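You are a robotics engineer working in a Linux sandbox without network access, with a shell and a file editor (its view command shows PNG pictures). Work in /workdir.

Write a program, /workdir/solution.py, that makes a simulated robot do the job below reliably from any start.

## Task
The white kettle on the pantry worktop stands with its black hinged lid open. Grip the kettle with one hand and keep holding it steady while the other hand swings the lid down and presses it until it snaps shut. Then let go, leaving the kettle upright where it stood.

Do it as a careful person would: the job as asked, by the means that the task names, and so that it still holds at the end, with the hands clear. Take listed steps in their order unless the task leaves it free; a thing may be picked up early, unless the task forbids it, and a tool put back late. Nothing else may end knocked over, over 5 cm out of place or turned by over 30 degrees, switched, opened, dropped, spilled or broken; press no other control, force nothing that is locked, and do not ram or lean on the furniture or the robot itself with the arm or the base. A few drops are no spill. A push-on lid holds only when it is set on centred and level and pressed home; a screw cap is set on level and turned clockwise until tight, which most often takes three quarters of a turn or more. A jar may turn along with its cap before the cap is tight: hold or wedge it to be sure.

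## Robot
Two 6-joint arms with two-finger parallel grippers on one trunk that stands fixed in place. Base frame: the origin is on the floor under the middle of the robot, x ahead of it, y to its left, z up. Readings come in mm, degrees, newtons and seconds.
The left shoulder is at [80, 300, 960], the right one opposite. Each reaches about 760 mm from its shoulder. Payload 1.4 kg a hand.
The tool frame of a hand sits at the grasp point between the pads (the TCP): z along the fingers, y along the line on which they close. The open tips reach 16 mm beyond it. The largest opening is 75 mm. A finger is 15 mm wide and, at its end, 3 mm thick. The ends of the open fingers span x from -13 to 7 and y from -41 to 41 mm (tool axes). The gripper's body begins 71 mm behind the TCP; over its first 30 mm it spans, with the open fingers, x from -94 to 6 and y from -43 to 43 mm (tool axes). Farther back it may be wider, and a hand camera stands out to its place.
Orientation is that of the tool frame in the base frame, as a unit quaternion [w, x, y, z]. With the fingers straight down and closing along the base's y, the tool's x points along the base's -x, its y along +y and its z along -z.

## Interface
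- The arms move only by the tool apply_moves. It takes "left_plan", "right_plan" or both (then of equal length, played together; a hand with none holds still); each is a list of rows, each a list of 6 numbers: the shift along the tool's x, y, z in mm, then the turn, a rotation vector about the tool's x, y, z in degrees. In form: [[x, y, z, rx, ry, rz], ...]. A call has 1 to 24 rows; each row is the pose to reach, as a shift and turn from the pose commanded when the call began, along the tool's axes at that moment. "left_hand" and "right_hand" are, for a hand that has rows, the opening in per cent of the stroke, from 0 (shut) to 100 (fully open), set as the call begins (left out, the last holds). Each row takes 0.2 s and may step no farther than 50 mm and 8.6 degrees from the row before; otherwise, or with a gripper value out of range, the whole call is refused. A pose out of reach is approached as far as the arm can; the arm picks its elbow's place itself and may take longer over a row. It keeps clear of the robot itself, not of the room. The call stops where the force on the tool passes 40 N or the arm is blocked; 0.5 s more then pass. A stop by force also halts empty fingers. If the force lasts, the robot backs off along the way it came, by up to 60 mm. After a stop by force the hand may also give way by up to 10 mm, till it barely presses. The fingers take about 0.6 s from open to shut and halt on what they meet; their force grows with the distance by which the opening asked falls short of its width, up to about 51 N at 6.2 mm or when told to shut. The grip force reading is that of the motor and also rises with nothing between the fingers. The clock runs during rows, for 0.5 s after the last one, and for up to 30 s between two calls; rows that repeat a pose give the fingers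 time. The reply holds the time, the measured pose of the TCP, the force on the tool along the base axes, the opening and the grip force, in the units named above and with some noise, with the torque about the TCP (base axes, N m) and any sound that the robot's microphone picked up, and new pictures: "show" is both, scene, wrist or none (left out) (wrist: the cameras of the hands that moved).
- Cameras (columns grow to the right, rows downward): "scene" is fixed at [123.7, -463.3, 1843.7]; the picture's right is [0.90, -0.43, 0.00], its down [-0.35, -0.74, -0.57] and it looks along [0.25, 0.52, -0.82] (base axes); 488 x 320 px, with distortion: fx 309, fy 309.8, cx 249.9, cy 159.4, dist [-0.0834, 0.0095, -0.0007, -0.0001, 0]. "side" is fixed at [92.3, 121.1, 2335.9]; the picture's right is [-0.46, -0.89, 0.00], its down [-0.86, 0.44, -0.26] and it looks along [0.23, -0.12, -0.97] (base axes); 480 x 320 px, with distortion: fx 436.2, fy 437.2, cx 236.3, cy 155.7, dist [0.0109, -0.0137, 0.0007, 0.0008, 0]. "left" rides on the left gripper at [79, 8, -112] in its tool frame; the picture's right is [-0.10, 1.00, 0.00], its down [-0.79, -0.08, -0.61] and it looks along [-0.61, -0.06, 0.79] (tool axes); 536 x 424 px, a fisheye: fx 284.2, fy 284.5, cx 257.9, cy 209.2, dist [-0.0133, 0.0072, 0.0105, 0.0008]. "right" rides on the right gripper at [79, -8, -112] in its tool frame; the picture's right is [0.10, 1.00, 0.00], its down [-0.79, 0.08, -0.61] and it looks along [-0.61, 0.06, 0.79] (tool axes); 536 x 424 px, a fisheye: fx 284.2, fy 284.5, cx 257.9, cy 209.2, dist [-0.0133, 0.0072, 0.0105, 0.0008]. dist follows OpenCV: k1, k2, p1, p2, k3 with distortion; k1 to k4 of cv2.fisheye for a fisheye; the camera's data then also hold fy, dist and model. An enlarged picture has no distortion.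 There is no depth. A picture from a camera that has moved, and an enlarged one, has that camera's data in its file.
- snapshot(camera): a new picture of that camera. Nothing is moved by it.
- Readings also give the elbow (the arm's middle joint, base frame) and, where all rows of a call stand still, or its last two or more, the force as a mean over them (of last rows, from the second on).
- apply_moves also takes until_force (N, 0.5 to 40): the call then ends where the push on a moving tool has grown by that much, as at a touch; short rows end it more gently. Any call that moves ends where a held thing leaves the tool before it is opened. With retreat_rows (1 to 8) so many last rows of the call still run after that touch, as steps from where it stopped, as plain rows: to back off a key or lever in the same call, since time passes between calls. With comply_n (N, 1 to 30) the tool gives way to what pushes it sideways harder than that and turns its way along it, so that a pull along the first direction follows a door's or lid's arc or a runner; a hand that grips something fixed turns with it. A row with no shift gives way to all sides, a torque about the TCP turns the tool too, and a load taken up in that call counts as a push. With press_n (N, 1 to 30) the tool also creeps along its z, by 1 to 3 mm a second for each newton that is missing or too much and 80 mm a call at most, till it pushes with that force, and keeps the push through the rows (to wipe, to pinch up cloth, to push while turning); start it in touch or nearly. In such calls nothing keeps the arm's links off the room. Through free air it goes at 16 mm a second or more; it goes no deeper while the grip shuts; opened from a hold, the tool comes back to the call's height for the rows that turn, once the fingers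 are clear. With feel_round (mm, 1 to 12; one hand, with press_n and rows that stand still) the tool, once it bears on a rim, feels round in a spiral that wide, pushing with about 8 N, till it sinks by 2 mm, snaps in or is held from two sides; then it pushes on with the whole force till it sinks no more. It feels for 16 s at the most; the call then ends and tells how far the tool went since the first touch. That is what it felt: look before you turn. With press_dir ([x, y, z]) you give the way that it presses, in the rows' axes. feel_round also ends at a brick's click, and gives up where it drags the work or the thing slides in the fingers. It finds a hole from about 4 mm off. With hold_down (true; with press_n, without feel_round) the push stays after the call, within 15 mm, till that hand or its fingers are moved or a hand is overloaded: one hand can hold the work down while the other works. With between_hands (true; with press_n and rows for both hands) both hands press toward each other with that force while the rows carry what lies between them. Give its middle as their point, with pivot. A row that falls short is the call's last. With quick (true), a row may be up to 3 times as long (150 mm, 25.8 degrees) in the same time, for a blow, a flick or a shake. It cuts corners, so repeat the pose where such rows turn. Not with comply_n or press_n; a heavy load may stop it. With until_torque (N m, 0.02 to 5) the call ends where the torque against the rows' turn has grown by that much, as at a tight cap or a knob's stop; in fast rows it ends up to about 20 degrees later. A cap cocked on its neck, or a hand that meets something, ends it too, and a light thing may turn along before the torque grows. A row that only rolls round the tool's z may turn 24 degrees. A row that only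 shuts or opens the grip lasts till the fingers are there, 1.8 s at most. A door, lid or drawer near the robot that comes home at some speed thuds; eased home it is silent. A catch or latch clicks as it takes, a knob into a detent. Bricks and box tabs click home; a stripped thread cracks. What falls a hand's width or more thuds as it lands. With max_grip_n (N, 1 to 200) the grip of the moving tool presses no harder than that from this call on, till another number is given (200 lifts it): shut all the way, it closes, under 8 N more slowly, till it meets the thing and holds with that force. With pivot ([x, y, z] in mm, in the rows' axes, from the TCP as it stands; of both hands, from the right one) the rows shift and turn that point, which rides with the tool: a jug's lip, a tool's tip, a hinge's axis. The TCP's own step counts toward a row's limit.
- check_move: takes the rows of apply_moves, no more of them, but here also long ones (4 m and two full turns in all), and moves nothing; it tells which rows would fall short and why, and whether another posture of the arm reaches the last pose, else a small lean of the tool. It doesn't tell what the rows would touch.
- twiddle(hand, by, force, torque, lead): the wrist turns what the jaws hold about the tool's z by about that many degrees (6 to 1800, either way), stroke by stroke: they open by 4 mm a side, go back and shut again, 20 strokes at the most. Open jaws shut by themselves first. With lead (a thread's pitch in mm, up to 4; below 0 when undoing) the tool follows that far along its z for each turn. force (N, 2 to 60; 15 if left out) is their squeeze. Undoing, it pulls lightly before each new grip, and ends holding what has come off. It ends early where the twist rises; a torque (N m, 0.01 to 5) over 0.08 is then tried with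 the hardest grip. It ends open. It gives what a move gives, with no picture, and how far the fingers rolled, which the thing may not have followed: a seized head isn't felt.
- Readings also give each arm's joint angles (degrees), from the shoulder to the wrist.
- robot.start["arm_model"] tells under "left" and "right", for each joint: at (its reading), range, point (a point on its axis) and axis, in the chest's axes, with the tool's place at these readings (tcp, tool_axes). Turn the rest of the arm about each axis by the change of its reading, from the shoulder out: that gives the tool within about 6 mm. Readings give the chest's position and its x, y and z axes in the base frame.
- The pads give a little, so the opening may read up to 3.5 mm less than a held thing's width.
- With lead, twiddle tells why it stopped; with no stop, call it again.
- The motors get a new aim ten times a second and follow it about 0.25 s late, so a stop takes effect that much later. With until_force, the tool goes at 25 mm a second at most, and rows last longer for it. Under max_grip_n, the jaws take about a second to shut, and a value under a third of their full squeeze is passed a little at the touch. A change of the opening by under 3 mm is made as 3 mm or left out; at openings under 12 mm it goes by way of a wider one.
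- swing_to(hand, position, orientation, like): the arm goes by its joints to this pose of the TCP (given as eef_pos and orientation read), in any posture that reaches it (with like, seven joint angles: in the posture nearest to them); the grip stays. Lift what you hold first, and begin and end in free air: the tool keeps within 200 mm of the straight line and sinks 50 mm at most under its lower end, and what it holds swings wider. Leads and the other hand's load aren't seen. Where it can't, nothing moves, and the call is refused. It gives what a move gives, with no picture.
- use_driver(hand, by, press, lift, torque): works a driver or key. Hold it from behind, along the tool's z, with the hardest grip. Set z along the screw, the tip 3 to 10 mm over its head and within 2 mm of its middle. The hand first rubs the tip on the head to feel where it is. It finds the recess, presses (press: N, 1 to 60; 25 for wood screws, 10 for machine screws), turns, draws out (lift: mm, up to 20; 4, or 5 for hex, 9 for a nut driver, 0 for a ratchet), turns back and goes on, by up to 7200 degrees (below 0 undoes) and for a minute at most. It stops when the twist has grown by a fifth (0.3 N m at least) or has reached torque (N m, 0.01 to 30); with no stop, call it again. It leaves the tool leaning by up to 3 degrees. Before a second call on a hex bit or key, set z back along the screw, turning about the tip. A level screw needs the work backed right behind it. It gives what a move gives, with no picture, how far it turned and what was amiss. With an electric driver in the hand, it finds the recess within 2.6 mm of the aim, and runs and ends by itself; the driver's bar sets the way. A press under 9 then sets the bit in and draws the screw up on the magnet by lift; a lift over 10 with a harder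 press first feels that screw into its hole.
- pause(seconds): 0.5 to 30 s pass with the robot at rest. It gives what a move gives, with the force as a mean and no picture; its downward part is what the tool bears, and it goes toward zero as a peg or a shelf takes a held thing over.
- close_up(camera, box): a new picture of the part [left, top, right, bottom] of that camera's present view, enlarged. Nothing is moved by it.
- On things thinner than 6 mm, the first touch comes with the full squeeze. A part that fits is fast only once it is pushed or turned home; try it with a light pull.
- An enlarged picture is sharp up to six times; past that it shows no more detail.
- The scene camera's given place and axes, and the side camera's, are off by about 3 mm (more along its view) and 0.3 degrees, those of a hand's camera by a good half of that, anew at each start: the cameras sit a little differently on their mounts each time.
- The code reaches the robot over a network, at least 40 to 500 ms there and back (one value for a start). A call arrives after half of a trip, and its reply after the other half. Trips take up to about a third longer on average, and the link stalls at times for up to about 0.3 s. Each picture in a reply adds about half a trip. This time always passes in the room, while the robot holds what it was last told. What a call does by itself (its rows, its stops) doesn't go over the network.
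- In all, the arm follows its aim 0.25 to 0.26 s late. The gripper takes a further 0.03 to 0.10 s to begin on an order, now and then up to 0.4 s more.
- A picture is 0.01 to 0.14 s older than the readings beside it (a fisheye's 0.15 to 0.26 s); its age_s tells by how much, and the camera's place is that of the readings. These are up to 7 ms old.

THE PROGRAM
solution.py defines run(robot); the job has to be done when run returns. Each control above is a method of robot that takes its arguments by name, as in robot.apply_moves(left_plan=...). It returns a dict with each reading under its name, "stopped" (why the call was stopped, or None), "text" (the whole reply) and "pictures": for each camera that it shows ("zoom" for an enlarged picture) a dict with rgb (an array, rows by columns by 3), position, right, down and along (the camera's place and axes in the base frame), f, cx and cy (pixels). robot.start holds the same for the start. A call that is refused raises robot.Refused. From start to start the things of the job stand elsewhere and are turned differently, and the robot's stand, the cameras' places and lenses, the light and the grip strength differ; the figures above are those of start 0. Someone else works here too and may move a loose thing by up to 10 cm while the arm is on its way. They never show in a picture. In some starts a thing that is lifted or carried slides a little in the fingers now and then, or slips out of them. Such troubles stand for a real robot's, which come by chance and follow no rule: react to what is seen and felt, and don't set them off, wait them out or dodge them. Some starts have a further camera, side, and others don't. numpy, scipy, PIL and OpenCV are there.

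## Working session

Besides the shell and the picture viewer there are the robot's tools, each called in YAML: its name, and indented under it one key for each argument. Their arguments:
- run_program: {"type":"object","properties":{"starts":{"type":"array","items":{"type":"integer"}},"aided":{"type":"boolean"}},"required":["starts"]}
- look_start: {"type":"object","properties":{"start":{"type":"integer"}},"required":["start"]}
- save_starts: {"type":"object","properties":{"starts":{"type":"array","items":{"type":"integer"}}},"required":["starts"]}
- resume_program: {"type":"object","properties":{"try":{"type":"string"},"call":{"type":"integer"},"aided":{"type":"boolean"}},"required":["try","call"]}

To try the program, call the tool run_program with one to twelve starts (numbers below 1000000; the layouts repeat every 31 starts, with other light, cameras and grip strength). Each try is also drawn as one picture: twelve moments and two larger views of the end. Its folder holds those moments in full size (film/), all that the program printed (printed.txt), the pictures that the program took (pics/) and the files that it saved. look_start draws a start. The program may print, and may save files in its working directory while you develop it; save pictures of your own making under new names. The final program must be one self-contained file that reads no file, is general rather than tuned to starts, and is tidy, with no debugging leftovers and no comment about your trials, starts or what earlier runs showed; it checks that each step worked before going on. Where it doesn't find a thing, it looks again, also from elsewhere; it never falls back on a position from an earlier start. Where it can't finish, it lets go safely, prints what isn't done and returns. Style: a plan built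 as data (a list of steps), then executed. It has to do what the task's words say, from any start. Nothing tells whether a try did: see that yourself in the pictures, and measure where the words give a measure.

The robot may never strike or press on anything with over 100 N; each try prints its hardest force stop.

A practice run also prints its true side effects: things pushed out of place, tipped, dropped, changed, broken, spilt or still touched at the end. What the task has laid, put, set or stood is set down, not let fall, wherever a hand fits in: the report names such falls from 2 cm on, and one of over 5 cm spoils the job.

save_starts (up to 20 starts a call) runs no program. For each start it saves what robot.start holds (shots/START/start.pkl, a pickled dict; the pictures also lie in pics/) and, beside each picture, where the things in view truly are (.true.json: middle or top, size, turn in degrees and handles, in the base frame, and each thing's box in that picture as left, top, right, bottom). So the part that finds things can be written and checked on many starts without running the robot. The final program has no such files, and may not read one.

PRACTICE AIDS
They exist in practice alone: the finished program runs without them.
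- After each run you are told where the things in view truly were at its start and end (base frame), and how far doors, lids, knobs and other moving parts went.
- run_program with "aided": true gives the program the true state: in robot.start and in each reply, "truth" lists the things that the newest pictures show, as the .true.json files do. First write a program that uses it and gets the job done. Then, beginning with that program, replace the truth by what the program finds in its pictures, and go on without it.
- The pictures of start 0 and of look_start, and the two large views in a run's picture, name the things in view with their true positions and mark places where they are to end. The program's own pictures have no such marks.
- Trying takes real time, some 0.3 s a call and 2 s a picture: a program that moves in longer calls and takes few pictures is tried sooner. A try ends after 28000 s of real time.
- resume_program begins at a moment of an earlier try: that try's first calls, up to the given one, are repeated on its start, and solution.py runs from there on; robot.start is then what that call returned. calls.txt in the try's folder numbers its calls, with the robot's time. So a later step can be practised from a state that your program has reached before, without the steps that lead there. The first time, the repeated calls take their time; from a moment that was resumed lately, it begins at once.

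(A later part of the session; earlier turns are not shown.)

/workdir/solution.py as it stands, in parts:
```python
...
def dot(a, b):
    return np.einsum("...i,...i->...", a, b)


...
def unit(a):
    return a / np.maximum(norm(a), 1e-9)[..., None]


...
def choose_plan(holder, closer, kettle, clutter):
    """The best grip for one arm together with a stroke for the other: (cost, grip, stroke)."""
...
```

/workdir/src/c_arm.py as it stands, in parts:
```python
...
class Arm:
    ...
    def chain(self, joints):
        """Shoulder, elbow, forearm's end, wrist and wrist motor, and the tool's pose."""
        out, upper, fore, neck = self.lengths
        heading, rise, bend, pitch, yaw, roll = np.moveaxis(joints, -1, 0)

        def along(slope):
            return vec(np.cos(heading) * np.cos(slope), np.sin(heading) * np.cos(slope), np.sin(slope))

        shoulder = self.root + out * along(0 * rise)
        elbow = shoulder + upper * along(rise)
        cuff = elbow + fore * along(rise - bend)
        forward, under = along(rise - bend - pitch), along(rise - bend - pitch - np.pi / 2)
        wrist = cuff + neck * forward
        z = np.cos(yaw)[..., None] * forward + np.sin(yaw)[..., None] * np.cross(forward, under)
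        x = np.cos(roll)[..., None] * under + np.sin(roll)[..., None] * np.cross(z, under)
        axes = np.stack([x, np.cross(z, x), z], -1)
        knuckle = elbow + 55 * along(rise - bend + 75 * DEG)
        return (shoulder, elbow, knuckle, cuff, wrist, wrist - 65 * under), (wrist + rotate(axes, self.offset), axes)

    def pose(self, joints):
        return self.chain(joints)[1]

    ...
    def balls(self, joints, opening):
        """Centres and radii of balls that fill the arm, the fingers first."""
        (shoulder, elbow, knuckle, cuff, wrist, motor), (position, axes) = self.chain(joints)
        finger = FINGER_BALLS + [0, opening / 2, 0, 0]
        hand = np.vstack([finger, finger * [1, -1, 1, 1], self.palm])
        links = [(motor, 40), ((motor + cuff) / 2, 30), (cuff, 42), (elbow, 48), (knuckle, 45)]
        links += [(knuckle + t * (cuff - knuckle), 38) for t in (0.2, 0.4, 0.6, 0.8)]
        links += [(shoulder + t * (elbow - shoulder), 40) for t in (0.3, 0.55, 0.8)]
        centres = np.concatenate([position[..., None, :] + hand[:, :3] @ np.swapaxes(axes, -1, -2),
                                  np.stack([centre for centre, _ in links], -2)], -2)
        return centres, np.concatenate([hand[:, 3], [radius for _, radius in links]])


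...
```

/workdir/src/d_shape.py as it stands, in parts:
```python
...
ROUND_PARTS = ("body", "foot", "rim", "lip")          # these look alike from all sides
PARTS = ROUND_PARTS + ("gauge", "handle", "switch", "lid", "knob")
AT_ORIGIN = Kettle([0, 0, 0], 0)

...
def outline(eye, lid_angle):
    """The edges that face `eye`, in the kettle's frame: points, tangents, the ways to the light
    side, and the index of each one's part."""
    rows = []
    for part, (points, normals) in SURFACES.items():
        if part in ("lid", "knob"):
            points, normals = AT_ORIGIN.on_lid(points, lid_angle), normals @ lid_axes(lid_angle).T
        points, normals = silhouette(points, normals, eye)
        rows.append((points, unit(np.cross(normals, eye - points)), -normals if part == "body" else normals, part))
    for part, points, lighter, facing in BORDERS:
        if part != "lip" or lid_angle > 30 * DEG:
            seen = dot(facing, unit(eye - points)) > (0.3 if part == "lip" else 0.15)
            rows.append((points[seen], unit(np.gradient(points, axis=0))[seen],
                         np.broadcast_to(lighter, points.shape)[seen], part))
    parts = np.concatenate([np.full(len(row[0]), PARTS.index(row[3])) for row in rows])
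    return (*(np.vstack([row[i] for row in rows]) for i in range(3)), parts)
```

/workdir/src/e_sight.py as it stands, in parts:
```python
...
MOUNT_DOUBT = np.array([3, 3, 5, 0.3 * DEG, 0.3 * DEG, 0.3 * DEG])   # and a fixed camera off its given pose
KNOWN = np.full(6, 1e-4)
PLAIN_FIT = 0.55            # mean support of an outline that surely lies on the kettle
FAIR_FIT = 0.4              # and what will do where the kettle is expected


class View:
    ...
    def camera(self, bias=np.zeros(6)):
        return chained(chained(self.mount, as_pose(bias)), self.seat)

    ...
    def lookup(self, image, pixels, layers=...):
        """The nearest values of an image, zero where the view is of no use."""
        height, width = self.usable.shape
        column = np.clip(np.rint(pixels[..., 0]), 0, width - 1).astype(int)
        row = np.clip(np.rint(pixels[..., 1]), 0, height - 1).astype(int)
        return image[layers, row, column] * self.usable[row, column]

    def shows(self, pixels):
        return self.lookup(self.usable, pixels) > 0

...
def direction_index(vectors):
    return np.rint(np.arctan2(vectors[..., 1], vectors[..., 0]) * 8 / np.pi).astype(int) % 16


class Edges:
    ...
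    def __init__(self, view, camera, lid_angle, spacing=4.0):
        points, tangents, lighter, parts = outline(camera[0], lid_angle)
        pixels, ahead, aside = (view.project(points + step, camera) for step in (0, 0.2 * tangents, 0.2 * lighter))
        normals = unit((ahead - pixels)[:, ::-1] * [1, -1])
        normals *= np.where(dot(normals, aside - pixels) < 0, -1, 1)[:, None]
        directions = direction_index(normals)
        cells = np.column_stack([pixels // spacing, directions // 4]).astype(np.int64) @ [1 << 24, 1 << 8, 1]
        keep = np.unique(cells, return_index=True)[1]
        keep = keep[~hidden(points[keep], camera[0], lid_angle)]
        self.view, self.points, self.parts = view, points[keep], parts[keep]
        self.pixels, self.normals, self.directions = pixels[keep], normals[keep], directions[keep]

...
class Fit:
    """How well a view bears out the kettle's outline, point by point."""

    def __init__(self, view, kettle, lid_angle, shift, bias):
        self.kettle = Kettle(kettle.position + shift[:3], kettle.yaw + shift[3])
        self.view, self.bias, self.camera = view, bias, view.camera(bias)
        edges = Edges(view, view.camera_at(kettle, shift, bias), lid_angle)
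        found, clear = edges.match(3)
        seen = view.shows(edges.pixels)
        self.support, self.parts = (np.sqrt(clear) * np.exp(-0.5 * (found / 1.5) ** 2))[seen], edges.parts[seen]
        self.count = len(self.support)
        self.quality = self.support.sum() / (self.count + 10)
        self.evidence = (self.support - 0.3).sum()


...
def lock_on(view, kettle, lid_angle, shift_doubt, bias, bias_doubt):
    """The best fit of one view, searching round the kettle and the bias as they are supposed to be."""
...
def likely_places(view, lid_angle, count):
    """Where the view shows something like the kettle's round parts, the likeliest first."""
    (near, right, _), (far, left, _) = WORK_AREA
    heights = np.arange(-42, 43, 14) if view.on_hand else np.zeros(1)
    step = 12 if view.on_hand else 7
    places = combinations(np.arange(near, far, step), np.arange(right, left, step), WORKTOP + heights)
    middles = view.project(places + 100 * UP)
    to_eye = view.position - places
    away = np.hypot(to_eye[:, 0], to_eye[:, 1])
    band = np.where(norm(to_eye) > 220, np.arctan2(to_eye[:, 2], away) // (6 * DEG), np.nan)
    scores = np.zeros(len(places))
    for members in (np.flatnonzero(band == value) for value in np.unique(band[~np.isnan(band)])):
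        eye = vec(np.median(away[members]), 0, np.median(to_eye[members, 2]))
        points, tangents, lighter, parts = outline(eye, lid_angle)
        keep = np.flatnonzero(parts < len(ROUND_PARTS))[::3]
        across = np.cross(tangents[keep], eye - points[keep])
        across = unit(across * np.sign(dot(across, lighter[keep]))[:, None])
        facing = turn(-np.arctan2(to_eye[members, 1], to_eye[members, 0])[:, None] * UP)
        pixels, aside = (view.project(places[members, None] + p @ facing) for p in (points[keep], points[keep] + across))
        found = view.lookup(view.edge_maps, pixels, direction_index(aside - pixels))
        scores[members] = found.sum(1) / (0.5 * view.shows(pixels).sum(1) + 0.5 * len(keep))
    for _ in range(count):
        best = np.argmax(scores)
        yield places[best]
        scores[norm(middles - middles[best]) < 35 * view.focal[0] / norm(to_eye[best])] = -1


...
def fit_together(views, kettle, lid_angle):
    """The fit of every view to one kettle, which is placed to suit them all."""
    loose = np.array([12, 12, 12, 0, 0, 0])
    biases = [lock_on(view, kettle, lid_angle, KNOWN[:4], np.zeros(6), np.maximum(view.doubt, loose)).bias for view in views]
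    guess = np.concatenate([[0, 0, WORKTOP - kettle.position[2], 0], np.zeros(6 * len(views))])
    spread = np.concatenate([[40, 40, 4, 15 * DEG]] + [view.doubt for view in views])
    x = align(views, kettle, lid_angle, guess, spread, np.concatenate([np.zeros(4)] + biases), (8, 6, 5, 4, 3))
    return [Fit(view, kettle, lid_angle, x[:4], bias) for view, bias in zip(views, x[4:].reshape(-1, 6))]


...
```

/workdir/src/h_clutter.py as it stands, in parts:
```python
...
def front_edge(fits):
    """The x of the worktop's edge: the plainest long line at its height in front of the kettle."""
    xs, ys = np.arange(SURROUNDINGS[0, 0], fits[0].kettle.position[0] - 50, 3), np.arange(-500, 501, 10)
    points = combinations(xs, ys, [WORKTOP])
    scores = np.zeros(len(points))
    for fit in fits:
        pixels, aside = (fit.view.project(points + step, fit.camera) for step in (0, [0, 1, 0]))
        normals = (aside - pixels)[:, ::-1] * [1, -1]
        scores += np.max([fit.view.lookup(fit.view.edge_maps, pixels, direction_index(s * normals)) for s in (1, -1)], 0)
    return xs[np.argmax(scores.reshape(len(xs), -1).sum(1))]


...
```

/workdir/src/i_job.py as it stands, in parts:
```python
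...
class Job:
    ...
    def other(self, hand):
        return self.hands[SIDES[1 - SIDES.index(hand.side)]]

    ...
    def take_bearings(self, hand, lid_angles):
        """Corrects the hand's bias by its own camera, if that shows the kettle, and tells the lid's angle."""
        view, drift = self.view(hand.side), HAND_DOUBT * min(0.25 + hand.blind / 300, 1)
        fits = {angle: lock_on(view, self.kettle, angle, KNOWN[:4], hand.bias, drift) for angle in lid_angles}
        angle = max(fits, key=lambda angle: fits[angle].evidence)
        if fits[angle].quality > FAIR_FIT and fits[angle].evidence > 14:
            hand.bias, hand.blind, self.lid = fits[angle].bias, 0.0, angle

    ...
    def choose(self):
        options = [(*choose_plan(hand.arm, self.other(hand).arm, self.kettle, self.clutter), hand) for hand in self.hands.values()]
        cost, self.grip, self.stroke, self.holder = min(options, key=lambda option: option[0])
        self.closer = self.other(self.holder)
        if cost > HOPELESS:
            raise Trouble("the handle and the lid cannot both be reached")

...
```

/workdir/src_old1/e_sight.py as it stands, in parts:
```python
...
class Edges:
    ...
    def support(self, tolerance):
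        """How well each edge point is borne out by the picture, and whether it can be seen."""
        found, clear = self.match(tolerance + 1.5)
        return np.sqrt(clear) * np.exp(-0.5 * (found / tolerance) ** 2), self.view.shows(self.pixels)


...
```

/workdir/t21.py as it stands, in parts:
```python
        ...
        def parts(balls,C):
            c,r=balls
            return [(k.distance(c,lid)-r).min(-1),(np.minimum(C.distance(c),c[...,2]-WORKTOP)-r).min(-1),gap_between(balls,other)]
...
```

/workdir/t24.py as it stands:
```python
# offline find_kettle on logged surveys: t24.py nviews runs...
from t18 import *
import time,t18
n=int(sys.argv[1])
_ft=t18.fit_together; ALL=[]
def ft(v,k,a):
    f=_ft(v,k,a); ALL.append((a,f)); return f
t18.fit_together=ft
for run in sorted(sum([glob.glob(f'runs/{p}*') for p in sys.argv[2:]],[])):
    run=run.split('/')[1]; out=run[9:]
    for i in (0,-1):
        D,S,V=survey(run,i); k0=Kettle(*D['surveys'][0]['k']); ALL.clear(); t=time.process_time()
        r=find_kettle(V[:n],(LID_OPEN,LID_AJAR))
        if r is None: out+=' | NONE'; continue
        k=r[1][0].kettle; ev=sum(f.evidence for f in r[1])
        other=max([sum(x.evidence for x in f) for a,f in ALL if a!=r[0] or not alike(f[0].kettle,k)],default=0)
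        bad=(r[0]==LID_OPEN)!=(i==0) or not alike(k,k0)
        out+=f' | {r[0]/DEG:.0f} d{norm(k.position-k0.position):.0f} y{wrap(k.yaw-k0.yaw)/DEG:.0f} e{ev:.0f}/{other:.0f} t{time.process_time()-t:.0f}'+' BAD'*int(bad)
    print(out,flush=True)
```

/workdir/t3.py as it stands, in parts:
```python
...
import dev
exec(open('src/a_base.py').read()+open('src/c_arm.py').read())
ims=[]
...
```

```bash
cd /workdir && export OMP_NUM_THREADS=1 OPENBLAS_NUM_THREADS=1 && python3 - <<'E'
def sub(p,*pairs):
    s=open(p).read()
    for a,b in pairs:
        assert a in s,(p,a); s=s.replace(a,b)
    open(p,'w').write(s)
sub('src/d_shape.py',
 ('PARTS = ROUND_PARTS + ("gauge", "handle", "switch", "lid", "knob")\n',''),
 ("side, and the index of each one's part.","side, and which of them belong to the round parts."),
 ("    parts = np.concatenate([np.full(len(row[0]), PARTS.index(row[3])) for row in rows])\n    return (*(np.vstack([row[i] for row in rows]) for i in range(3)), parts)",
  "    is_round = np.concatenate([np.full(len(row[0]), row[3] in ROUND_PARTS) for row in rows])\n    return (*(np.vstack([row[i] for row in rows]) for i in range(3)), is_round)"))
sub('src/e_sight.py',
 ("points, tangents, lighter, parts = outline(camera[0], lid_angle)","points, tangents, lighter, _ = outline(camera[0], lid_angle)"),
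 ("self.view, self.points, self.parts = view, points[keep], parts[keep]","self.view, self.points = view, points[keep]"),
 ("""        seen = view.shows(edges.pixels)
        self.support, self.parts = (np.sqrt(clear) * np.exp(-0.5 * (found / 1.5) ** 2))[seen], edges.parts[seen]
        self.count = len(self.support)
        self.quality = self.support.sum() / (self.count + 10)
        self.evidence = (self.support - 0.3).sum()
""","""        support = (np.sqrt(clear) * np.exp(-0.5 * (found / 1.5) ** 2))[view.shows(edges.pixels)]
        self.count = len(support)
        self.quality = support.sum() / (self.count + 10)
        self.evidence = (support - 0.3).sum()
"""),
 ('''"""How well a view bears out the kettle's outline, point by point."""''',
  '''"""How well a view bears out the kettle's outline: `quality` for a mean point, `evidence` in all."""'''),
 ("""        points, tangents, lighter, parts = outline(eye, lid_angle)
        keep = np.flatnonzero(parts < len(ROUND_PARTS))[::3]
        across = np.cross(tangents[keep], eye - points[keep])
        across = unit(across * np.sign(dot(across, lighter[keep]))[:, None])
""","""        *edges, is_round = outline(eye, lid_angle)
        points, tangents, lighter = (values[is_round][::3] for values in edges)
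        across = np.cross(tangents, eye - points)
        across = unit(across * np.sign(dot(across, lighter))[:, None])
"""),
 ("for p in (points[keep], points[keep] + across))","for p in (points, points + across))"),
 ("+ 0.5 * len(keep))","+ 0.5 * len(points))"),
 ("""    loose = np.array([12, 12, 12, 0, 0, 0])
    biases = [lock_on(view, kettle, lid_angle, KNOWN[:4], np.zeros(6), np.maximum(view.doubt, loose)).bias for view in views]
""","""    loose = np.array([12, 12, 12, 0, 0, 0])
    biases = [lock_on(view, kettle, lid_angle, NO_SHIFT, np.zeros(6), np.maximum(view.doubt, loose)).bias
              for view in views]
"""),
 ("KNOWN = np.full(6, 1e-4)\n","NO_SHIFT = np.full(4, 1e-4)                                          # a kettle that is taken to be in place\n"),
 ("FAIR_FIT = 0.4              # and what will do where the kettle is expected\n","FAIR_FIT = 0.4              # and what will do where the kettle is expected\nLEAST_EVIDENCE = 14         # with less, too little of the kettle shows to go by\n"))
sub('src/h_clutter.py',
 ("""        scores += np.max([fit.view.lookup(fit.view.edge_maps, pixels, direction_index(s * normals)) for s in (1, -1)], 0)
""","""        scores += np.max([fit.view.lookup(fit.view.edge_maps, pixels, direction_index(either))
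                          for either in (normals, -normals)], 0)
"""))
sub('src/c_arm.py',
 ('"""Shoulder, elbow, forearm\'s end, wrist and wrist motor, and the tool\'s pose."""','"""Shoulder, elbow, the forearm\'s two ends and the wrist\'s motor, and the tool\'s pose."""'),
 ("return (shoulder, elbow, knuckle, cuff, wrist, wrist - 65 * under)","return (shoulder, elbow, knuckle, cuff, wrist - 65 * under)"),
 ("(shoulder, elbow, knuckle, cuff, wrist, motor)","(shoulder, elbow, knuckle, cuff, motor)"))
sub('src/i_job.py',
 ("KNOWN[:4]","NO_SHIFT"),("evidence > 14","evidence > LEAST_EVIDENCE"),
 ("""        options = [(*choose_plan(hand.arm, self.other(hand).arm, self.kettle, self.clutter), hand) for hand in self.hands.values()]
""","""        options = [(*choose_plan(hand.arm, self.other(hand).arm, self.kettle, self.clutter), hand)
                   for hand in self.hands.values()]
"""))
E
./build.sh final; awk 'length>120' solution.py; grep -n KNOWN solution.py; python3 t24.py 4 017_start3141 016_start55; grep -niE "trial|start [0-9]|run 0|debug|truth|layout" solution.py | cut -c1-130; sed -n '/# ---- the steps/,/^RETREAT/p' solution.py
```

```text
1374 solution.py
55 | 82 d0 y0 e364/225 t16 | 3 d2 y-2 e264/215 t18
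3141 | 82 d0 y0 e439/308 t19 | 3 d2 y0 e344/314 t19
624:    trials, starts = guess + spread * random.normal(size=(2500, 10)), [guess]
626:        scores = edges.rough_scores(view.camera_at(kettle, trials[:, :4], trials[:, 4:]))
627:        leaders = trials[np.argsort(0.003 * norm((trials - guess) / spread) ** 2 - scores)[:25]]
628:        trials = np.vstack([leaders, np.repeat(leaders, 40, 0) + shrink * spread * random.normal(size=(1000, 10))])
825:        trial = np.vstack([best, best + shrink * spread * steps])
826:        costs = cost(trial)
827:        best = trial[np.argmin(costs)]
    # ---- the steps

    def raise_hands(self):
        for hand in self.hands.values():
            position, axes = hand.pose
            if position[2] < WORKTOP + 70:
                hand.move([(vec(*position[:2], WORKTOP + 75), axes)])

    def survey(self):
        self.lid, fits = self.locate((LID_OPEN, LID_AJAR))
        self.kettle = fits[0].kettle
        for hand, fit in zip(self.hands.values(), fits):
            hand.bias, hand.blind = fit.bias, 0.0
        self.clutter = Clutter(fits, self.lid)

    def choose(self):
        options = [(*choose_plan(hand.arm, self.other(hand).arm, self.kettle, self.clutter), hand)
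                   for hand in self.hands.values()]
        cost, self.grip, self.stroke, self.holder = min(options, key=lambda option: option[0])
        self.closer = self.other(self.holder)
        if cost > HOPELESS:
            raise Trouble("the handle and the lid cannot both be reached")

    def reach_handle(self):
        goal = grip_pose(self.kettle, self.grip)
        self.check_unmoved()
        self.holder.set_fingers(GRIP_OPENING)
        self.travel(self.holder, backed(goal, APPROACH[-1]), GRIP_OPENING)
        for distance in APPROACH[-2::-1]:
            if self.holder.blind > 60:
                raise Trouble("the handle is lost from sight")
            self.advance(self.holder, [backed(goal, distance)], step=8.0)
            self.holder.settle(backed(goal, distance))

    def grip_handle(self):
        self.holder.set_fingers(0, max_grip_n=GRIP_FORCE)
        self.holder.set_fingers(0)
        self.check_grip()

    def reach_lid(self):
        self.closer.set_fingers(0)
        self.travel(self.closer, self.on_lid(BEHIND_LID), 0)

    def swing_lid(self):
        self.check_grip()
        self.station.clicks = 0
        self.closer.venture([self.on_lid(angle) for angle in np.linspace(BEHIND_LID, LID_LOW, 11)], step=12.0)
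        self.take_bearings(self.closer, (LID_AJAR, LID_LOW, LID_OPEN))
        if self.lid == LID_OPEN:
            raise Trouble("the lid has not come down")

    def press_lid(self):
        self.closer.settle(self.on_lid(LID_LOW))
        self.closer.venture([self.on_lid(LID_AJAR)], step=6.0)
        for force in PRESS_FORCES:
            self.check_grip()
            self.closer.press_down(force)
            if self.station.clicks:
                self.latched, self.lid = True, 0.0
                return
        raise Trouble("the lid does not snap shut")

    def withdraw_closer(self):
        self.closer.retrace()

    def let_go(self):
        self.holder.set_fingers(GRIP_OPENING)
        if self.holder.opening < GRIP_OPENING - 8:
            raise Trouble("the fingers do not open")

    def withdraw_holder(self):
        self.holder.retrace()

    def inspect(self):
        lid, fits = self.locate((0.0, LID_OPEN))
        if lid == LID_OPEN:
            self.latched = False
            raise Trouble("the lid stands open again")
        if norm(fits[0].kettle.position - self.kettle.position) > 30:
            print("The kettle has shifted on the worktop.")


RETREAT = [
```

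```bash
cd /workdir && cp solution.py sol_final1.py && md5sum solution.py
```

```text
6718bfafc6477404541b7e9bfd9e626d  solution.py
```

run_program:
  starts: [62018,62019,62020,62022,62023,62025,62026,62027,62029,62030,62028]

```text
start 62018: the program ran to its end; ended at 171 s after 74 calls; force stops 0; side effects: none; picture: runs/019_start62018/film.png
truly, at the start (base frame, mm): kettle middle [589.0, -14.0, 1008.0], turned -113.0 degrees; kettle lid middle [580.0, -34.0, 1166.0], turned to 81.9 degrees (shut 0.0, open 82.0); mug middle [598.0, -260.0, 957.0], turned -72.0 degrees; bread roll middle [598.0, 240.0, 933.0]; teaspoon middle [578.0, -430.0, 917.0], turned 10.0 degrees; side plate middle [598.0, 480.0, 920.0], turned 0.0 degrees; kettle switch middle [490.0, 2.0, 932.0], turned to -0.0 degrees (shut 0.0, open 14.0); sandwich press switch middle [747.0, 240.0, 938.0], turned to -7.0 degrees (shut -7.0, open 7.0); coffee machine switch middle [793.0, -398.0, 928.0], turned to -7.0 degrees (shut -7.0, open 7.0); pantry unit cupboard door middle [527.0, -178.0, 515.0], turned to 0.0 degrees (shut 0.0, open 94.0); snack cupboard second door middle [507.0, 380.0, 480.0], turned to 0.0 degrees (shut 0.0, open 92.0); mug middle [651.0, 670.0, 957.0], turned 0.0 degrees
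truly, at the end (base frame, mm): kettle middle [589.0, -14.0, 1008.0], turned -113.0 degrees; kettle lid middle [601.0, 11.0, 1109.0], turned to -0.0 degrees (shut 0.0, open 82.0); mug middle [598.0, -260.0, 957.0], turned -72.0 degrees; kettle switch middle [491.0, 1.0, 932.0], turned to 0.0 degrees (shut 0.0, open 14.0); bread roll middle [598.0, 240.0, 933.0]
truly, parts that move: kettle lid turns from 0 (shut) to 82 (open) degrees: 81.9 at the start, -0 to 81.9 on the way, -0 at the end; kettle switch turns from 0 (shut) to 14 (open) degrees: -0 at the start, -0 to -0 on the way, 0 at the end; sandwich press switch turns from -7 (shut) to 7 (open) degrees: -7 at the start, -7 to -7 on the way, -7 at the end; coffee machine switch turns from -7 (shut) to 7 (open) degrees: -7 at the start, -7 to -7 on the way, -7 at the end; pantry unit cupboard door turns from 0 (shut) to 94 (open) degrees: 0 at the start, 0 to 0 on the way, 0 at the end; snack cupboard second door turns from 0 (shut) to 92 (open) degrees: 0 at the start, 0 to 0 on the way, 0 at the end; sandwich press plate turns from 0 (shut) to 100 (open) degrees: -0 at the start, -0 to -0 on the way, -0 at the end
The lid is shut and the hands are clear.

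start 62019: the program ran to its end; ended at 155 s after 68 calls; force stops 0; side effects: none; picture: runs/019_start62019/film.png
truly, at the start (base frame, mm): kettle middle [561.0, -110.0, 1008.0], turned -165.0 degrees; kettle lid middle [540.0, -116.0, 1166.0], turned to 81.9 degrees (shut 0.0, open 82.0); mug middle [498.0, -310.0, 957.0], turned -72.0 degrees; bread roll middle [498.0, 190.0, 933.0]; side plate middle [498.0, 430.0, 920.0], turned 0.0 degrees; teaspoon middle [478.0, -480.0, 917.0], turned 10.0 degrees; kettle switch middle [513.0, -23.0, 932.0], turned to -0.0 degrees (shut 0.0, open 14.0); sandwich press switch middle [647.0, 190.0, 938.0], turned to -7.0 degrees (shut -7.0, open 7.0); pantry unit cupboard door middle [427.0, -228.0, 515.0], turned to 0.0 degrees (shut 0.0, open 94.0); mug middle [551.0, 620.0, 957.0], turned 0.0 degrees; coffee machine switch middle [693.0, -448.0, 928.0], turned to -7.0 degrees (shut -7.0, open 7.0); snack cupboard second door middle [407.0, 330.0, 480.0], turned to 0.0 degrees (shut 0.0, open 92.0)
truly, at the end (base frame, mm): kettle middle [561.0, -110.0, 1008.0], turned -165.0 degrees; kettle lid middle [588.0, -104.0, 1109.0], turned to -0.0 degrees (shut 0.0, open 82.0); mug middle [498.0, -310.0, 957.0], turned -72.0 degrees; bread roll middle [498.0, 190.0, 933.0]; kettle switch middle [512.0, -23.0, 932.0], turned to 0.0 degrees (shut 0.0, open 14.0); side plate middle [498.0, 430.0, 920.0], turned 0.0 degrees; teaspoon middle [478.0, -480.0, 917.0], turned 10.0 degrees
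truly, parts that move: kettle lid turns from 0 (shut) to 82 (open) degrees: 81.9 at the start, -0 to 81.9 on the way, -0 at the end; kettle switch turns from 0 (shut) to 14 (open) degrees: -0 at the start, -0 to -0 on the way, 0 at the end; sandwich press switch turns from -7 (shut) to 7 (open) degrees: -7 at the start, -7 to -7 on the way, -7 at the end; pantry unit cupboard door turns from 0 (shut) to 94 (open) degrees: 0 at the start, 0 to 0 on the way, 0 at the end; coffee machine switch turns from -7 (shut) to 7 (open) degrees: -7 at the start, -7 to -7 on the way, -7 at the end; snack cupboard second door turns from 0 (shut) to 92 (open) degrees: 0 at the start, 0 to 0 on the way, 0 at the end; coffee machine lid turns from 0 (shut) to 100 (open) degrees: -0 at the start, -0 to -0 on the way, -0 at the end
The lid is shut and the hands are clear.

start 62020: the program ran to its end; ended at 193 s after 75 calls; force stops 0; side effects: none; picture: runs/019_start62020/film.png
truly, at the start (base frame, mm): kettle middle [555.0, -7.0, 1008.0], turned 85.0 degrees; kettle lid middle [557.0, 15.0, 1166.0], turned to 81.9 degrees (shut 0.0, open 82.0); mug middle [498.0, -260.0, 957.0], turned -72.0 degrees; bread roll middle [498.0, 240.0, 933.0]; teaspoon middle [478.0, -430.0, 917.0], turned 10.0 degrees; side plate middle [498.0, 480.0, 920.0], turned 0.0 degrees; sandwich press switch middle [647.0, 240.0, 938.0], turned to -7.0 degrees (shut -7.0, open 7.0); coffee machine switch middle [693.0, -398.0, 928.0], turned to -7.0 degrees (shut -7.0, open 7.0); pantry unit cupboard door middle [427.0, -178.0, 515.0], turned to 0.0 degrees (shut 0.0, open 94.0); snack cupboard second door middle [407.0, 380.0, 480.0], turned to 0.0 degrees (shut 0.0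, open 92.0); mug middle [551.0, 670.0, 957.0], turned 0.0 degrees
truly, at the end (base frame, mm): kettle middle [555.0, -6.0, 1008.0], turned 84.0 degrees; kettle lid middle [551.0, -34.0, 1109.0], turned to -0.0 degrees (shut 0.0, open 82.0); mug middle [498.0, -260.0, 957.0], turned -72.0 degrees; bread roll middle [498.0, 240.0, 933.0]; teaspoon middle [478.0, -430.0, 917.0], turned 10.0 degrees; side plate middle [498.0, 480.0, 920.0], turned 0.0 degrees
truly, parts that move: kettle lid turns from 0 (shut) to 82 (open) degrees: 81.9 at the start, -0 to 81.9 on the way, -0 at the end; sandwich press switch turns from -7 (shut) to 7 (open) degrees: -7 at the start, -7 to -7 on the way, -7 at the end; coffee machine switch turns from -7 (shut) to 7 (open) degrees: -7 at the start, -7 to -7 on the way, -7 at the end; pantry unit cupboard door turns from 0 (shut) to 94 (open) degrees: 0 at the start, 0 to 0 on the way, 0 at the end; snack cupboard second door turns from 0 (shut) to 92 (open) degrees: 0 at the start, 0 to 0 on the way, 0 at the end; kettle switch turns from 0 (shut) to 14 (open) degrees: -0 at the start, -0 to -0 on the way, 0 at the end; sandwich press plate turns from 0 (shut) to 100 (open) degrees: -0 at the start, -0 to -0 on the way, -0 at the end; coffee machine lid turns from 0 (shut) to 100 (open) degrees: -0 at the start, -0 to -0 on the way, -0 at the end
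The lid is shut and the hands are clear.

start 62022: the program ran to its end; ended at 168 s after 62 calls; force stops 0; side effects: none; picture: runs/019_start62022/film.png
truly, at the start (base frame, mm): kettle middle [481.0, -35.0, 1008.0], turned 149.0 degrees; kettle lid middle [462.0, -24.0, 1166.0], turned to 81.9 degrees (shut 0.0, open 82.0); mug middle [498.0, -260.0, 957.0], turned -72.0 degrees; bread roll middle [498.0, 240.0, 933.0]; teaspoon middle [478.0, -430.0, 917.0], turned 10.0 degrees; side plate middle [498.0, 480.0, 920.0], turned 0.0 degrees; kettle switch middle [510.0, 60.0, 932.0], turned to -0.0 degrees (shut 0.0, open 14.0); sandwich press switch middle [647.0, 240.0, 938.0], turned to -7.0 degrees (shut -7.0, open 7.0); coffee machine switch middle [693.0, -398.0, 928.0], turned to -7.0 degrees (shut -7.0, open 7.0); pantry unit cupboard door middle [427.0, -178.0, 515.0], turned to 0.0 degrees (shut 0.0, open 94.0); snack cupboard second door middle [407.0, 380.0, 480.0], turned to 0.0 degrees (shut 0.0, open 92.0); mug middle [551.0, 670.0, 957.0], turned 0.0 degrees
truly, at the end (base frame, mm): kettle middle [481.0, -35.0, 1008.0], turned 149.0 degrees; kettle lid middle [505.0, -50.0, 1109.0], turned to -0.0 degrees (shut 0.0, open 82.0); mug middle [498.0, -260.0, 957.0], turned -72.0 degrees; bread roll middle [498.0, 240.0, 933.0]; kettle switch middle [510.0, 60.0, 932.0], turned to 0.0 degrees (shut 0.0, open 14.0); teaspoon middle [478.0, -430.0, 917.0], turned 10.0 degrees; side plate middle [498.0, 480.0, 920.0], turned 0.0 degrees; sandwich press switch middle [647.0, 240.0, 938.0], turned to -7.0 degrees (shut -7.0, open 7.0)
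truly, parts that move: kettle lid turns from 0 (shut) to 82 (open) degrees: 81.9 at the start, -0 to 81.9 on the way, -0 at the end; kettle switch turns from 0 (shut) to 14 (open) degrees: -0 at the start, -0 to -0 on the way, 0 at the end; sandwich press switch turns from -7 (shut) to 7 (open) degrees: -7 at the start, -7 to -7 on the way, -7 at the end; coffee machine switch turns from -7 (shut) to 7 (open) degrees: -7 at the start, -7 to -7 on the way, -7 at the end; pantry unit cupboard door turns from 0 (shut) to 94 (open) degrees: 0 at the start, 0 to 0 on the way, 0 at the end; snack cupboard second door turns from 0 (shut) to 92 (open) degrees: 0 at the start, 0 to 0 on the way, 0 at the end; coffee machine lid turns from 0 (shut) to 100 (open) degrees: -0 at the start, -0 to -0 on the way, -0 at the end
The lid is shut and the hands are clear.

start 62023: the program ran to its end; ended at 177 s after 73 calls; force stops 0; side effects: none; picture: runs/019_start62023/film.png
truly, at the start (base frame, mm): kettle middle [527.0, 75.0, 1008.0], turned 179.0 degrees; kettle lid middle [505.0, 75.0, 1166.0], turned to 81.9 degrees (shut 0.0, open 82.0); kettle switch middle [504.0, 172.0, 932.0], turned to -0.0 degrees (shut 0.0, open 14.0); bread roll middle [548.0, 290.0, 933.0]; teaspoon middle [528.0, -380.0, 917.0], turned 10.0 degrees; mug middle [548.0, -210.0, 957.0], turned -72.0 degrees; side plate middle [548.0, 530.0, 920.0], turned 0.0 degrees; coffee machine switch middle [743.0, -348.0, 928.0], turned to -7.0 degrees (shut -7.0, open 7.0); pantry unit cupboard door middle [477.0, -128.0, 515.0], turned to 0.0 degrees (shut 0.0, open 94.0)
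truly, at the end (base frame, mm): kettle middle [526.0, 75.0, 1008.0], turned 180.0 degrees; kettle lid middle [554.0, 74.0, 1109.0], turned to -0.0 degrees (shut 0.0, open 82.0); kettle switch middle [503.0, 172.0, 932.0], turned to 0.0 degrees (shut 0.0, open 14.0); mug middle [548.0, -210.0, 957.0], turned -72.0 degrees; bread roll middle [548.0, 290.0, 933.0]; teaspoon middle [528.0, -380.0, 917.0], turned 10.0 degrees
truly, parts that move: kettle lid turns from 0 (shut) to 82 (open) degrees: 81.9 at the start, -0 to 81.9 on the way, -0 at the end; kettle switch turns from 0 (shut) to 14 (open) degrees: -0 at the start, -0 to -0 on the way, 0 at the end; coffee machine switch turns from -7 (shut) to 7 (open) degrees: -7 at the start, -7 to -7 on the way, -7 at the end; pantry unit cupboard door turns from 0 (shut) to 94 (open) degrees: 0 at the start, 0 to 0 on the way, 0 at the end; sandwich press switch turns from -7 (shut) to 7 (open) degrees: -7 at the start, -7 to -7 on the way, -7 at the end; sandwich press plate turns from 0 (shut) to 100 (open) degrees: -0 at the start, -0 to -0 on the way, -0 at the end
The lid is shut and the hands are clear.

start 62025: the program ran to its end; ended at 159 s after 71 calls; force stops 0; side effects: none; picture: runs/019_start62025/film.png
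truly, at the start (base frame, mm): kettle middle [554.0, 82.0, 1008.0], turned -175.0 degrees; kettle lid middle [532.0, 79.0, 1166.0], turned to 81.9 degrees (shut 0.0, open 82.0); bread roll middle [548.0, 290.0, 933.0]; kettle switch middle [521.0, 176.0, 932.0], turned to -0.0 degrees (shut 0.0, open 14.0); teaspoon middle [528.0, -380.0, 917.0], turned 10.0 degrees; mug middle [548.0, -210.0, 957.0], turned -72.0 degrees; side plate middle [548.0, 530.0, 920.0], turned 0.0 degrees; sandwich press switch middle [697.0, 290.0, 938.0], turned to -7.0 degrees (shut -7.0, open 7.0); coffee machine switch middle [743.0, -348.0, 928.0], turned to -7.0 degrees (shut -7.0, open 7.0); pantry unit cupboard door middle [477.0, -128.0, 515.0], turned to 0.0 degrees (shut 0.0, open 94.0)
truly, at the end (base frame, mm): kettle middle [554.0, 82.0, 1008.0], turned -175.0 degrees; kettle lid middle [582.0, 84.0, 1109.0], turned to -0.0 degrees (shut 0.0, open 82.0); kettle switch middle [521.0, 176.0, 932.0], turned to 0.0 degrees (shut 0.0, open 14.0); mug middle [548.0, -210.0, 957.0], turned -72.0 degrees; bread roll middle [548.0, 290.0, 933.0]; teaspoon middle [528.0, -380.0, 917.0], turned 10.0 degrees
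truly, parts that move: kettle lid turns from 0 (shut) to 82 (open) degrees: 81.9 at the start, -0 to 81.9 on the way, -0 at the end; kettle switch turns from 0 (shut) to 14 (open) degrees: -0 at the start, -0 to -0 on the way, 0 at the end; sandwich press switch turns from -7 (shut) to 7 (open) degrees: -7 at the start, -7 to -7 on the way, -7 at the end; coffee machine switch turns from -7 (shut) to 7 (open) degrees: -7 at the start, -7 to -7 on the way, -7 at the end; pantry unit cupboard door turns from 0 (shut) to 94 (open) degrees: 0 at the start, 0 to 0 on the way, 0 at the end; sandwich press plate turns from 0 (shut) to 100 (open) degrees: -0 at the start, -0 to -0 on the way, -0 at the end
The lid is shut and the hands are clear.

start 62026: the program ran to its end; ended at 151 s after 66 calls; force stops 0; side effects: none; picture: runs/019_start62026/film.png
truly, at the start (base frame, mm): kettle middle [549.0, 44.0, 1008.0], turned 108.0 degrees; kettle lid middle [542.0, 64.0, 1166.0], turned to 81.9 degrees (shut 0.0, open 82.0); bread roll middle [498.0, 290.0, 933.0]; teaspoon middle [478.0, -380.0, 917.0], turned 10.0 degrees; mug middle [498.0, -210.0, 957.0], turned -72.0 degrees; side plate middle [498.0, 530.0, 920.0], turned 0.0 degrees; sandwich press switch middle [647.0, 290.0, 938.0], turned to -7.0 degrees (shut -7.0, open 7.0); kettle switch middle [633.0, 97.0, 932.0], turned to -0.0 degrees (shut 0.0, open 14.0); coffee machine switch middle [693.0, -348.0, 928.0], turned to -7.0 degrees (shut -7.0, open 7.0); oat drink carton middle [494.0, 498.0, 581.0], turned -92.0 degrees; pantry unit cupboard door middle [427.0, -128.0, 515.0], turned to 0.0 degrees (shut 0.0, open 94.0); snack cupboard second door middle [407.0, 430.0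, 480.0], turned to 0.0 degrees (shut 0.0, open 92.0)
truly, at the end (base frame, mm): kettle middle [549.0, 44.0, 1008.0], turned 108.0 degrees; kettle lid middle [558.0, 17.0, 1109.0], turned to -0.0 degrees (shut 0.0, open 82.0); mug middle [498.0, -210.0, 957.0], turned -72.0 degrees; bread roll middle [498.0, 290.0, 933.0]; teaspoon middle [478.0, -380.0, 917.0], turned 10.0 degrees
truly, parts that move: kettle lid turns from 0 (shut) to 82 (open) degrees: 81.9 at the start, -0 to 81.9 on the way, -0 at the end; sandwich press switch turns from -7 (shut) to 7 (open) degrees: -7 at the start, -7 to -7 on the way, -7 at the end; kettle switch turns from 0 (shut) to 14 (open) degrees: -0 at the start, -0 to -0 on the way, 0 at the end; coffee machine switch turns from -7 (shut) to 7 (open) degrees: -7 at the start, -7 to -7 on the way, -7 at the end; pantry unit cupboard door turns from 0 (shut) to 94 (open) degrees: 0 at the start, 0 to 0 on the way, 0 at the end; snack cupboard second door turns from 0 (shut) to 92 (open) degrees: 0 at the start, 0 to 0 on the way, 0 at the end; sandwich press plate turns from 0 (shut) to 100 (open) degrees: -0 at the start, -0 to -0 on the way, -0 at the end; coffee machine lid turns from 0 (shut) to 100 (open) degrees: -0 at the start, -0 to -0 on the way, -0 at the end
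The lid is shut and the hands are clear.

start 62027: the program ran to its end; ended at 147 s after 62 calls; force stops 0; side effects: none; picture: runs/019_start62027/film.png
truly, at the start (base frame, mm): kettle middle [502.0, -47.0, 1008.0], turned -159.0 degrees; kettle lid middle [481.0, -55.0, 1166.0], turned to 81.9 degrees (shut 0.0, open 82.0); mug middle [498.0, -310.0, 957.0], turned -72.0 degrees; bread roll middle [498.0, 190.0, 933.0]; side plate middle [498.0, 430.0, 920.0], turned 0.0 degrees; teaspoon middle [478.0, -480.0, 917.0], turned 10.0 degrees; kettle switch middle [445.0, 35.0, 932.0], turned to -0.0 degrees (shut 0.0, open 14.0); sandwich press switch middle [647.0, 190.0, 938.0], turned to -7.0 degrees (shut -7.0, open 7.0); pantry unit cupboard door middle [427.0, -228.0, 515.0], turned to 0.0 degrees (shut 0.0, open 94.0); mug middle [551.0, 620.0, 957.0], turned 0.0 degrees; coffee machine switch middle [693.0, -448.0, 928.0], turned to -7.0 degrees (shut -7.0, open 7.0); snack cupboard second door middle [407.0, 330.0, 480.0], turned to 0.0 degrees (shut 0.0, open 92.0)
truly, at the end (base frame, mm): kettle middle [502.0, -47.0, 1008.0], turned -159.0 degrees; kettle lid middle [528.0, -38.0, 1109.0], turned to -0.0 degrees (shut 0.0, open 82.0); mug middle [498.0, -310.0, 957.0], turned -72.0 degrees; bread roll middle [498.0, 190.0, 933.0]; kettle switch middle [445.0, 35.0, 932.0], turned to 0.0 degrees (shut 0.0, open 14.0); side plate middle [498.0, 430.0, 920.0], turned 0.0 degrees; teaspoon middle [478.0, -480.0, 917.0], turned 10.0 degrees
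truly, parts that move: kettle lid turns from 0 (shut) to 82 (open) degrees: 81.9 at the start, -0 to 81.9 on the way, -0 at the end; kettle switch turns from 0 (shut) to 14 (open) degrees: -0 at the start, -0 to -0 on the way, 0 at the end; sandwich press switch turns from -7 (shut) to 7 (open) degrees: -7 at the start, -7 to -7 on the way, -7 at the end; pantry unit cupboard door turns from 0 (shut) to 94 (open) degrees: 0 at the start, 0 to 0 on the way, 0 at the end; coffee machine switch turns from -7 (shut) to 7 (open) degrees: -7 at the start, -7 to -7 on the way, -7 at the end; snack cupboard second door turns from 0 (shut) to 92 (open) degrees: 0 at the start, 0 to 0 on the way, 0 at the end; sandwich press plate turns from 0 (shut) to 100 (open) degrees: -0 at the start, -0 to -0 on the way, -0 at the end
The lid is shut and the hands are clear.

start 62029: the program ran to its end; ended at 157 s after 68 calls; force stops 0; side effects: none; picture: runs/019_start62029/film.png
truly, at the start (base frame, mm): kettle middle [449.0, 72.0, 1008.0], turned 161.0 degrees; kettle lid middle [429.0, 79.0, 1166.0], turned to 81.9 degrees (shut 0.0, open 82.0); bread roll middle [448.0, 290.0, 933.0]; side plate middle [448.0, 530.0, 920.0], turned 0.0 degrees; teaspoon middle [428.0, -380.0, 917.0], turned 10.0 degrees; kettle switch middle [459.0, 171.0, 932.0], turned to -0.0 degrees (shut 0.0, open 14.0); sandwich press switch middle [597.0, 290.0, 938.0], turned to -7.0 degrees (shut -7.0, open 7.0); mug middle [448.0, -210.0, 957.0], turned -72.0 degrees; mug middle [501.0, 720.0, 957.0], turned 0.0 degrees; sandwich press plate middle [711.0, 400.0, 1003.0], turned to -0.0 degrees (shut 0.0, open 100.0); sandwich press middle [734.0, 400.0, 944.0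], turned -90.0 degrees
truly, at the end (base frame, mm): kettle middle [449.0, 73.0, 1008.0], turned 160.0 degrees; kettle lid middle [476.0, 63.0, 1109.0], turned to -0.0 degrees (shut 0.0, open 82.0); mug middle [448.0, -210.0, 957.0], turned -72.0 degrees; bread roll middle [448.0, 290.0, 933.0]; kettle switch middle [459.0, 172.0, 932.0], turned to 0.0 degrees (shut 0.0, open 14.0); teaspoon middle [428.0, -380.0, 917.0], turned 10.0 degrees; sandwich press switch middle [597.0, 290.0, 938.0], turned to -7.0 degrees (shut -7.0, open 7.0); side plate middle [448.0, 530.0, 920.0], turned 0.0 degrees
truly, parts that move: kettle lid turns from 0 (shut) to 82 (open) degrees: 81.9 at the start, -0 to 81.9 on the way, -0 at the end; kettle switch turns from 0 (shut) to 14 (open) degrees: -0 at the start, -0 to -0 on the way, 0 at the end; sandwich press switch turns from -7 (shut) to 7 (open) degrees: -7 at the start, -7 to -7 on the way, -7 at the end; sandwich press plate turns from 0 (shut) to 100 (open) degrees: -0 at the start, -0 to -0 on the way, -0 at the end; coffee machine lid turns from 0 (shut) to 100 (open) degrees: -0 at the start, -0 to -0 on the way, -0 at the end; coffee machine switch turns from -7 (shut) to 7 (open) degrees: -7 at the start, -7 to -7 on the way, -7 at the end
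The lid is shut and the hands are clear.

start 62030: the program ran to its end; ended at 149 s after 68 calls; force stops 0; side effects: none; picture: runs/019_start62030/film.png
truly, at the start (base frame, mm): kettle middle [492.0, -37.0, 1008.0], turned -132.0 degrees; kettle lid middle [478.0, -54.0, 1166.0], turned to 81.9 degrees (shut 0.0, open 82.0); mug middle [498.0, -260.0, 957.0], turned -72.0 degrees; bread roll middle [498.0, 240.0, 933.0]; teaspoon middle [478.0, -430.0, 917.0], turned 10.0 degrees; side plate middle [498.0, 480.0, 920.0], turned 0.0 degrees; kettle switch middle [404.0, 10.0, 932.0], turned to -0.0 degrees (shut 0.0, open 14.0); sandwich press switch middle [647.0, 240.0, 938.0], turned to -7.0 degrees (shut -7.0, open 7.0); coffee machine switch middle [693.0, -398.0, 928.0], turned to -7.0 degrees (shut -7.0, open 7.0); pantry unit cupboard door middle [427.0, -178.0, 515.0], turned to 0.0 degrees (shut 0.0, open 94.0); snack cupboard second door middle [407.0, 380.0, 480.0], turned to 0.0 degrees (shut 0.0, open 92.0); mug middle [551.0, 670.0, 957.0], turned 0.0 degrees
truly, at the end (base frame, mm): kettle middle [492.0, -37.0, 1008.0], turned -132.0 degrees; kettle lid middle [511.0, -17.0, 1109.0], turned to -0.0 degrees (shut 0.0, open 82.0); mug middle [498.0, -260.0, 957.0], turned -72.0 degrees; bread roll middle [498.0, 240.0, 933.0]; kettle switch middle [404.0, 10.0, 932.0], turned to 0.0 degrees (shut 0.0, open 14.0); teaspoon middle [478.0, -430.0, 917.0], turned 10.0 degrees; side plate middle [498.0, 480.0, 920.0], turned 0.0 degrees; sandwich press switch middle [647.0, 240.0, 938.0], turned to -7.0 degrees (shut -7.0, open 7.0)
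truly, parts that move: kettle lid turns from 0 (shut) to 82 (open) degrees: 81.9 at the start, -0 to 81.9 on the way, -0 at the end; kettle switch turns from 0 (shut) to 14 (open) degrees: -0 at the start, -0 to -0 on the way, 0 at the end; sandwich press switch turns from -7 (shut) to 7 (open) degrees: -7 at the start, -7 to -7 on the way, -7 at the end; coffee machine switch turns from -7 (shut) to 7 (open) degrees: -7 at the start, -7 to -7 on the way, -7 at the end; pantry unit cupboard door turns from 0 (shut) to 94 (open) degrees: 0 at the start, 0 to 0 on the way, 0 at the end; snack cupboard second door turns from 0 (shut) to 92 (open) degrees: 0 at the start, 0 to 0 on the way, 0 at the end; sandwich press plate turns from 0 (shut) to 100 (open) degrees: -0 at the start, -0 to -0 on the way, -0 at the end
The lid is shut and the hands are clear.

start 62028: the program ran to its end; ended at 197 s after 72 calls; force stops 0; side effects: none; picture: runs/019_start62028/film.png
truly, at the start (base frame, mm): kettle middle [586.0, -20.0, 1008.0], turned 25.0 degrees; kettle lid middle [605.0, -10.0, 1166.0], turned to 81.9 degrees (shut 0.0, open 82.0); bread roll middle [598.0, 240.0, 933.0]; mug middle [598.0, -260.0, 957.0], turned -72.0 degrees; teaspoon middle [578.0, -430.0, 917.0], turned 10.0 degrees; side plate middle [598.0, 480.0, 920.0], turned 0.0 degrees; kettle switch middle [648.0, -97.0, 932.0], turned to -0.0 degrees (shut 0.0, open 14.0); sandwich press switch middle [747.0, 240.0, 938.0], turned to -7.0 degrees (shut -7.0, open 7.0); pantry unit cupboard door middle [527.0, -178.0, 515.0], turned to 0.0 degrees (shut 0.0, open 94.0); coffee machine switch middle [793.0, -398.0, 928.0], turned to -7.0 degrees (shut -7.0, open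 7.0); snack cupboard second door middle [507.0, 380.0, 480.0], turned to 0.0 degrees (shut 0.0, open 92.0); mug middle [651.0, 670.0, 957.0], turned 0.0 degrees
truly, at the end (base frame, mm): kettle middle [587.0, -20.0, 1008.0], turned 24.0 degrees; kettle lid middle [561.0, -31.0, 1109.0], turned to -0.0 degrees (shut 0.0, open 82.0); bread roll middle [598.0, 240.0, 933.0]; mug middle [598.0, -260.0, 957.0], turned -72.0 degrees
truly, parts that move: kettle lid turns from 0 (shut) to 82 (open) degrees: 81.9 at the start, -0 to 81.9 on the way, -0 at the end; kettle switch turns from 0 (shut) to 14 (open) degrees: -0 at the start, -0 to -0 on the way, 0 at the end; sandwich press switch turns from -7 (shut) to 7 (open) degrees: -7 at the start, -7 to -7 on the way, -7 at the end; pantry unit cupboard door turns from 0 (shut) to 94 (open) degrees: 0 at the start, 0 to 0 on the way, 0 at the end; coffee machine switch turns from -7 (shut) to 7 (open) degrees: -7 at the start, -7 to -7 on the way, -7 at the end; snack cupboard second door turns from 0 (shut) to 92 (open) degrees: 0 at the start, 0 to 0 on the way, 0 at the end; pantry wall cupboard first door turns from 0 (shut) to 92 (open) degrees: 0 at the start, 0 to 0 on the way, 0 at the end; sandwich press plate turns from 0 (shut) to 100 (open) degrees: -0 at the start, -0 to -0 on the way, -0 at the end
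The lid is shut and the hands are clear.
```

```bash
cd /workdir && cat runs/019_start*/printed.txt | sort | uniq -c
```

```text
     11 The lid is shut and the hands are clear.
```

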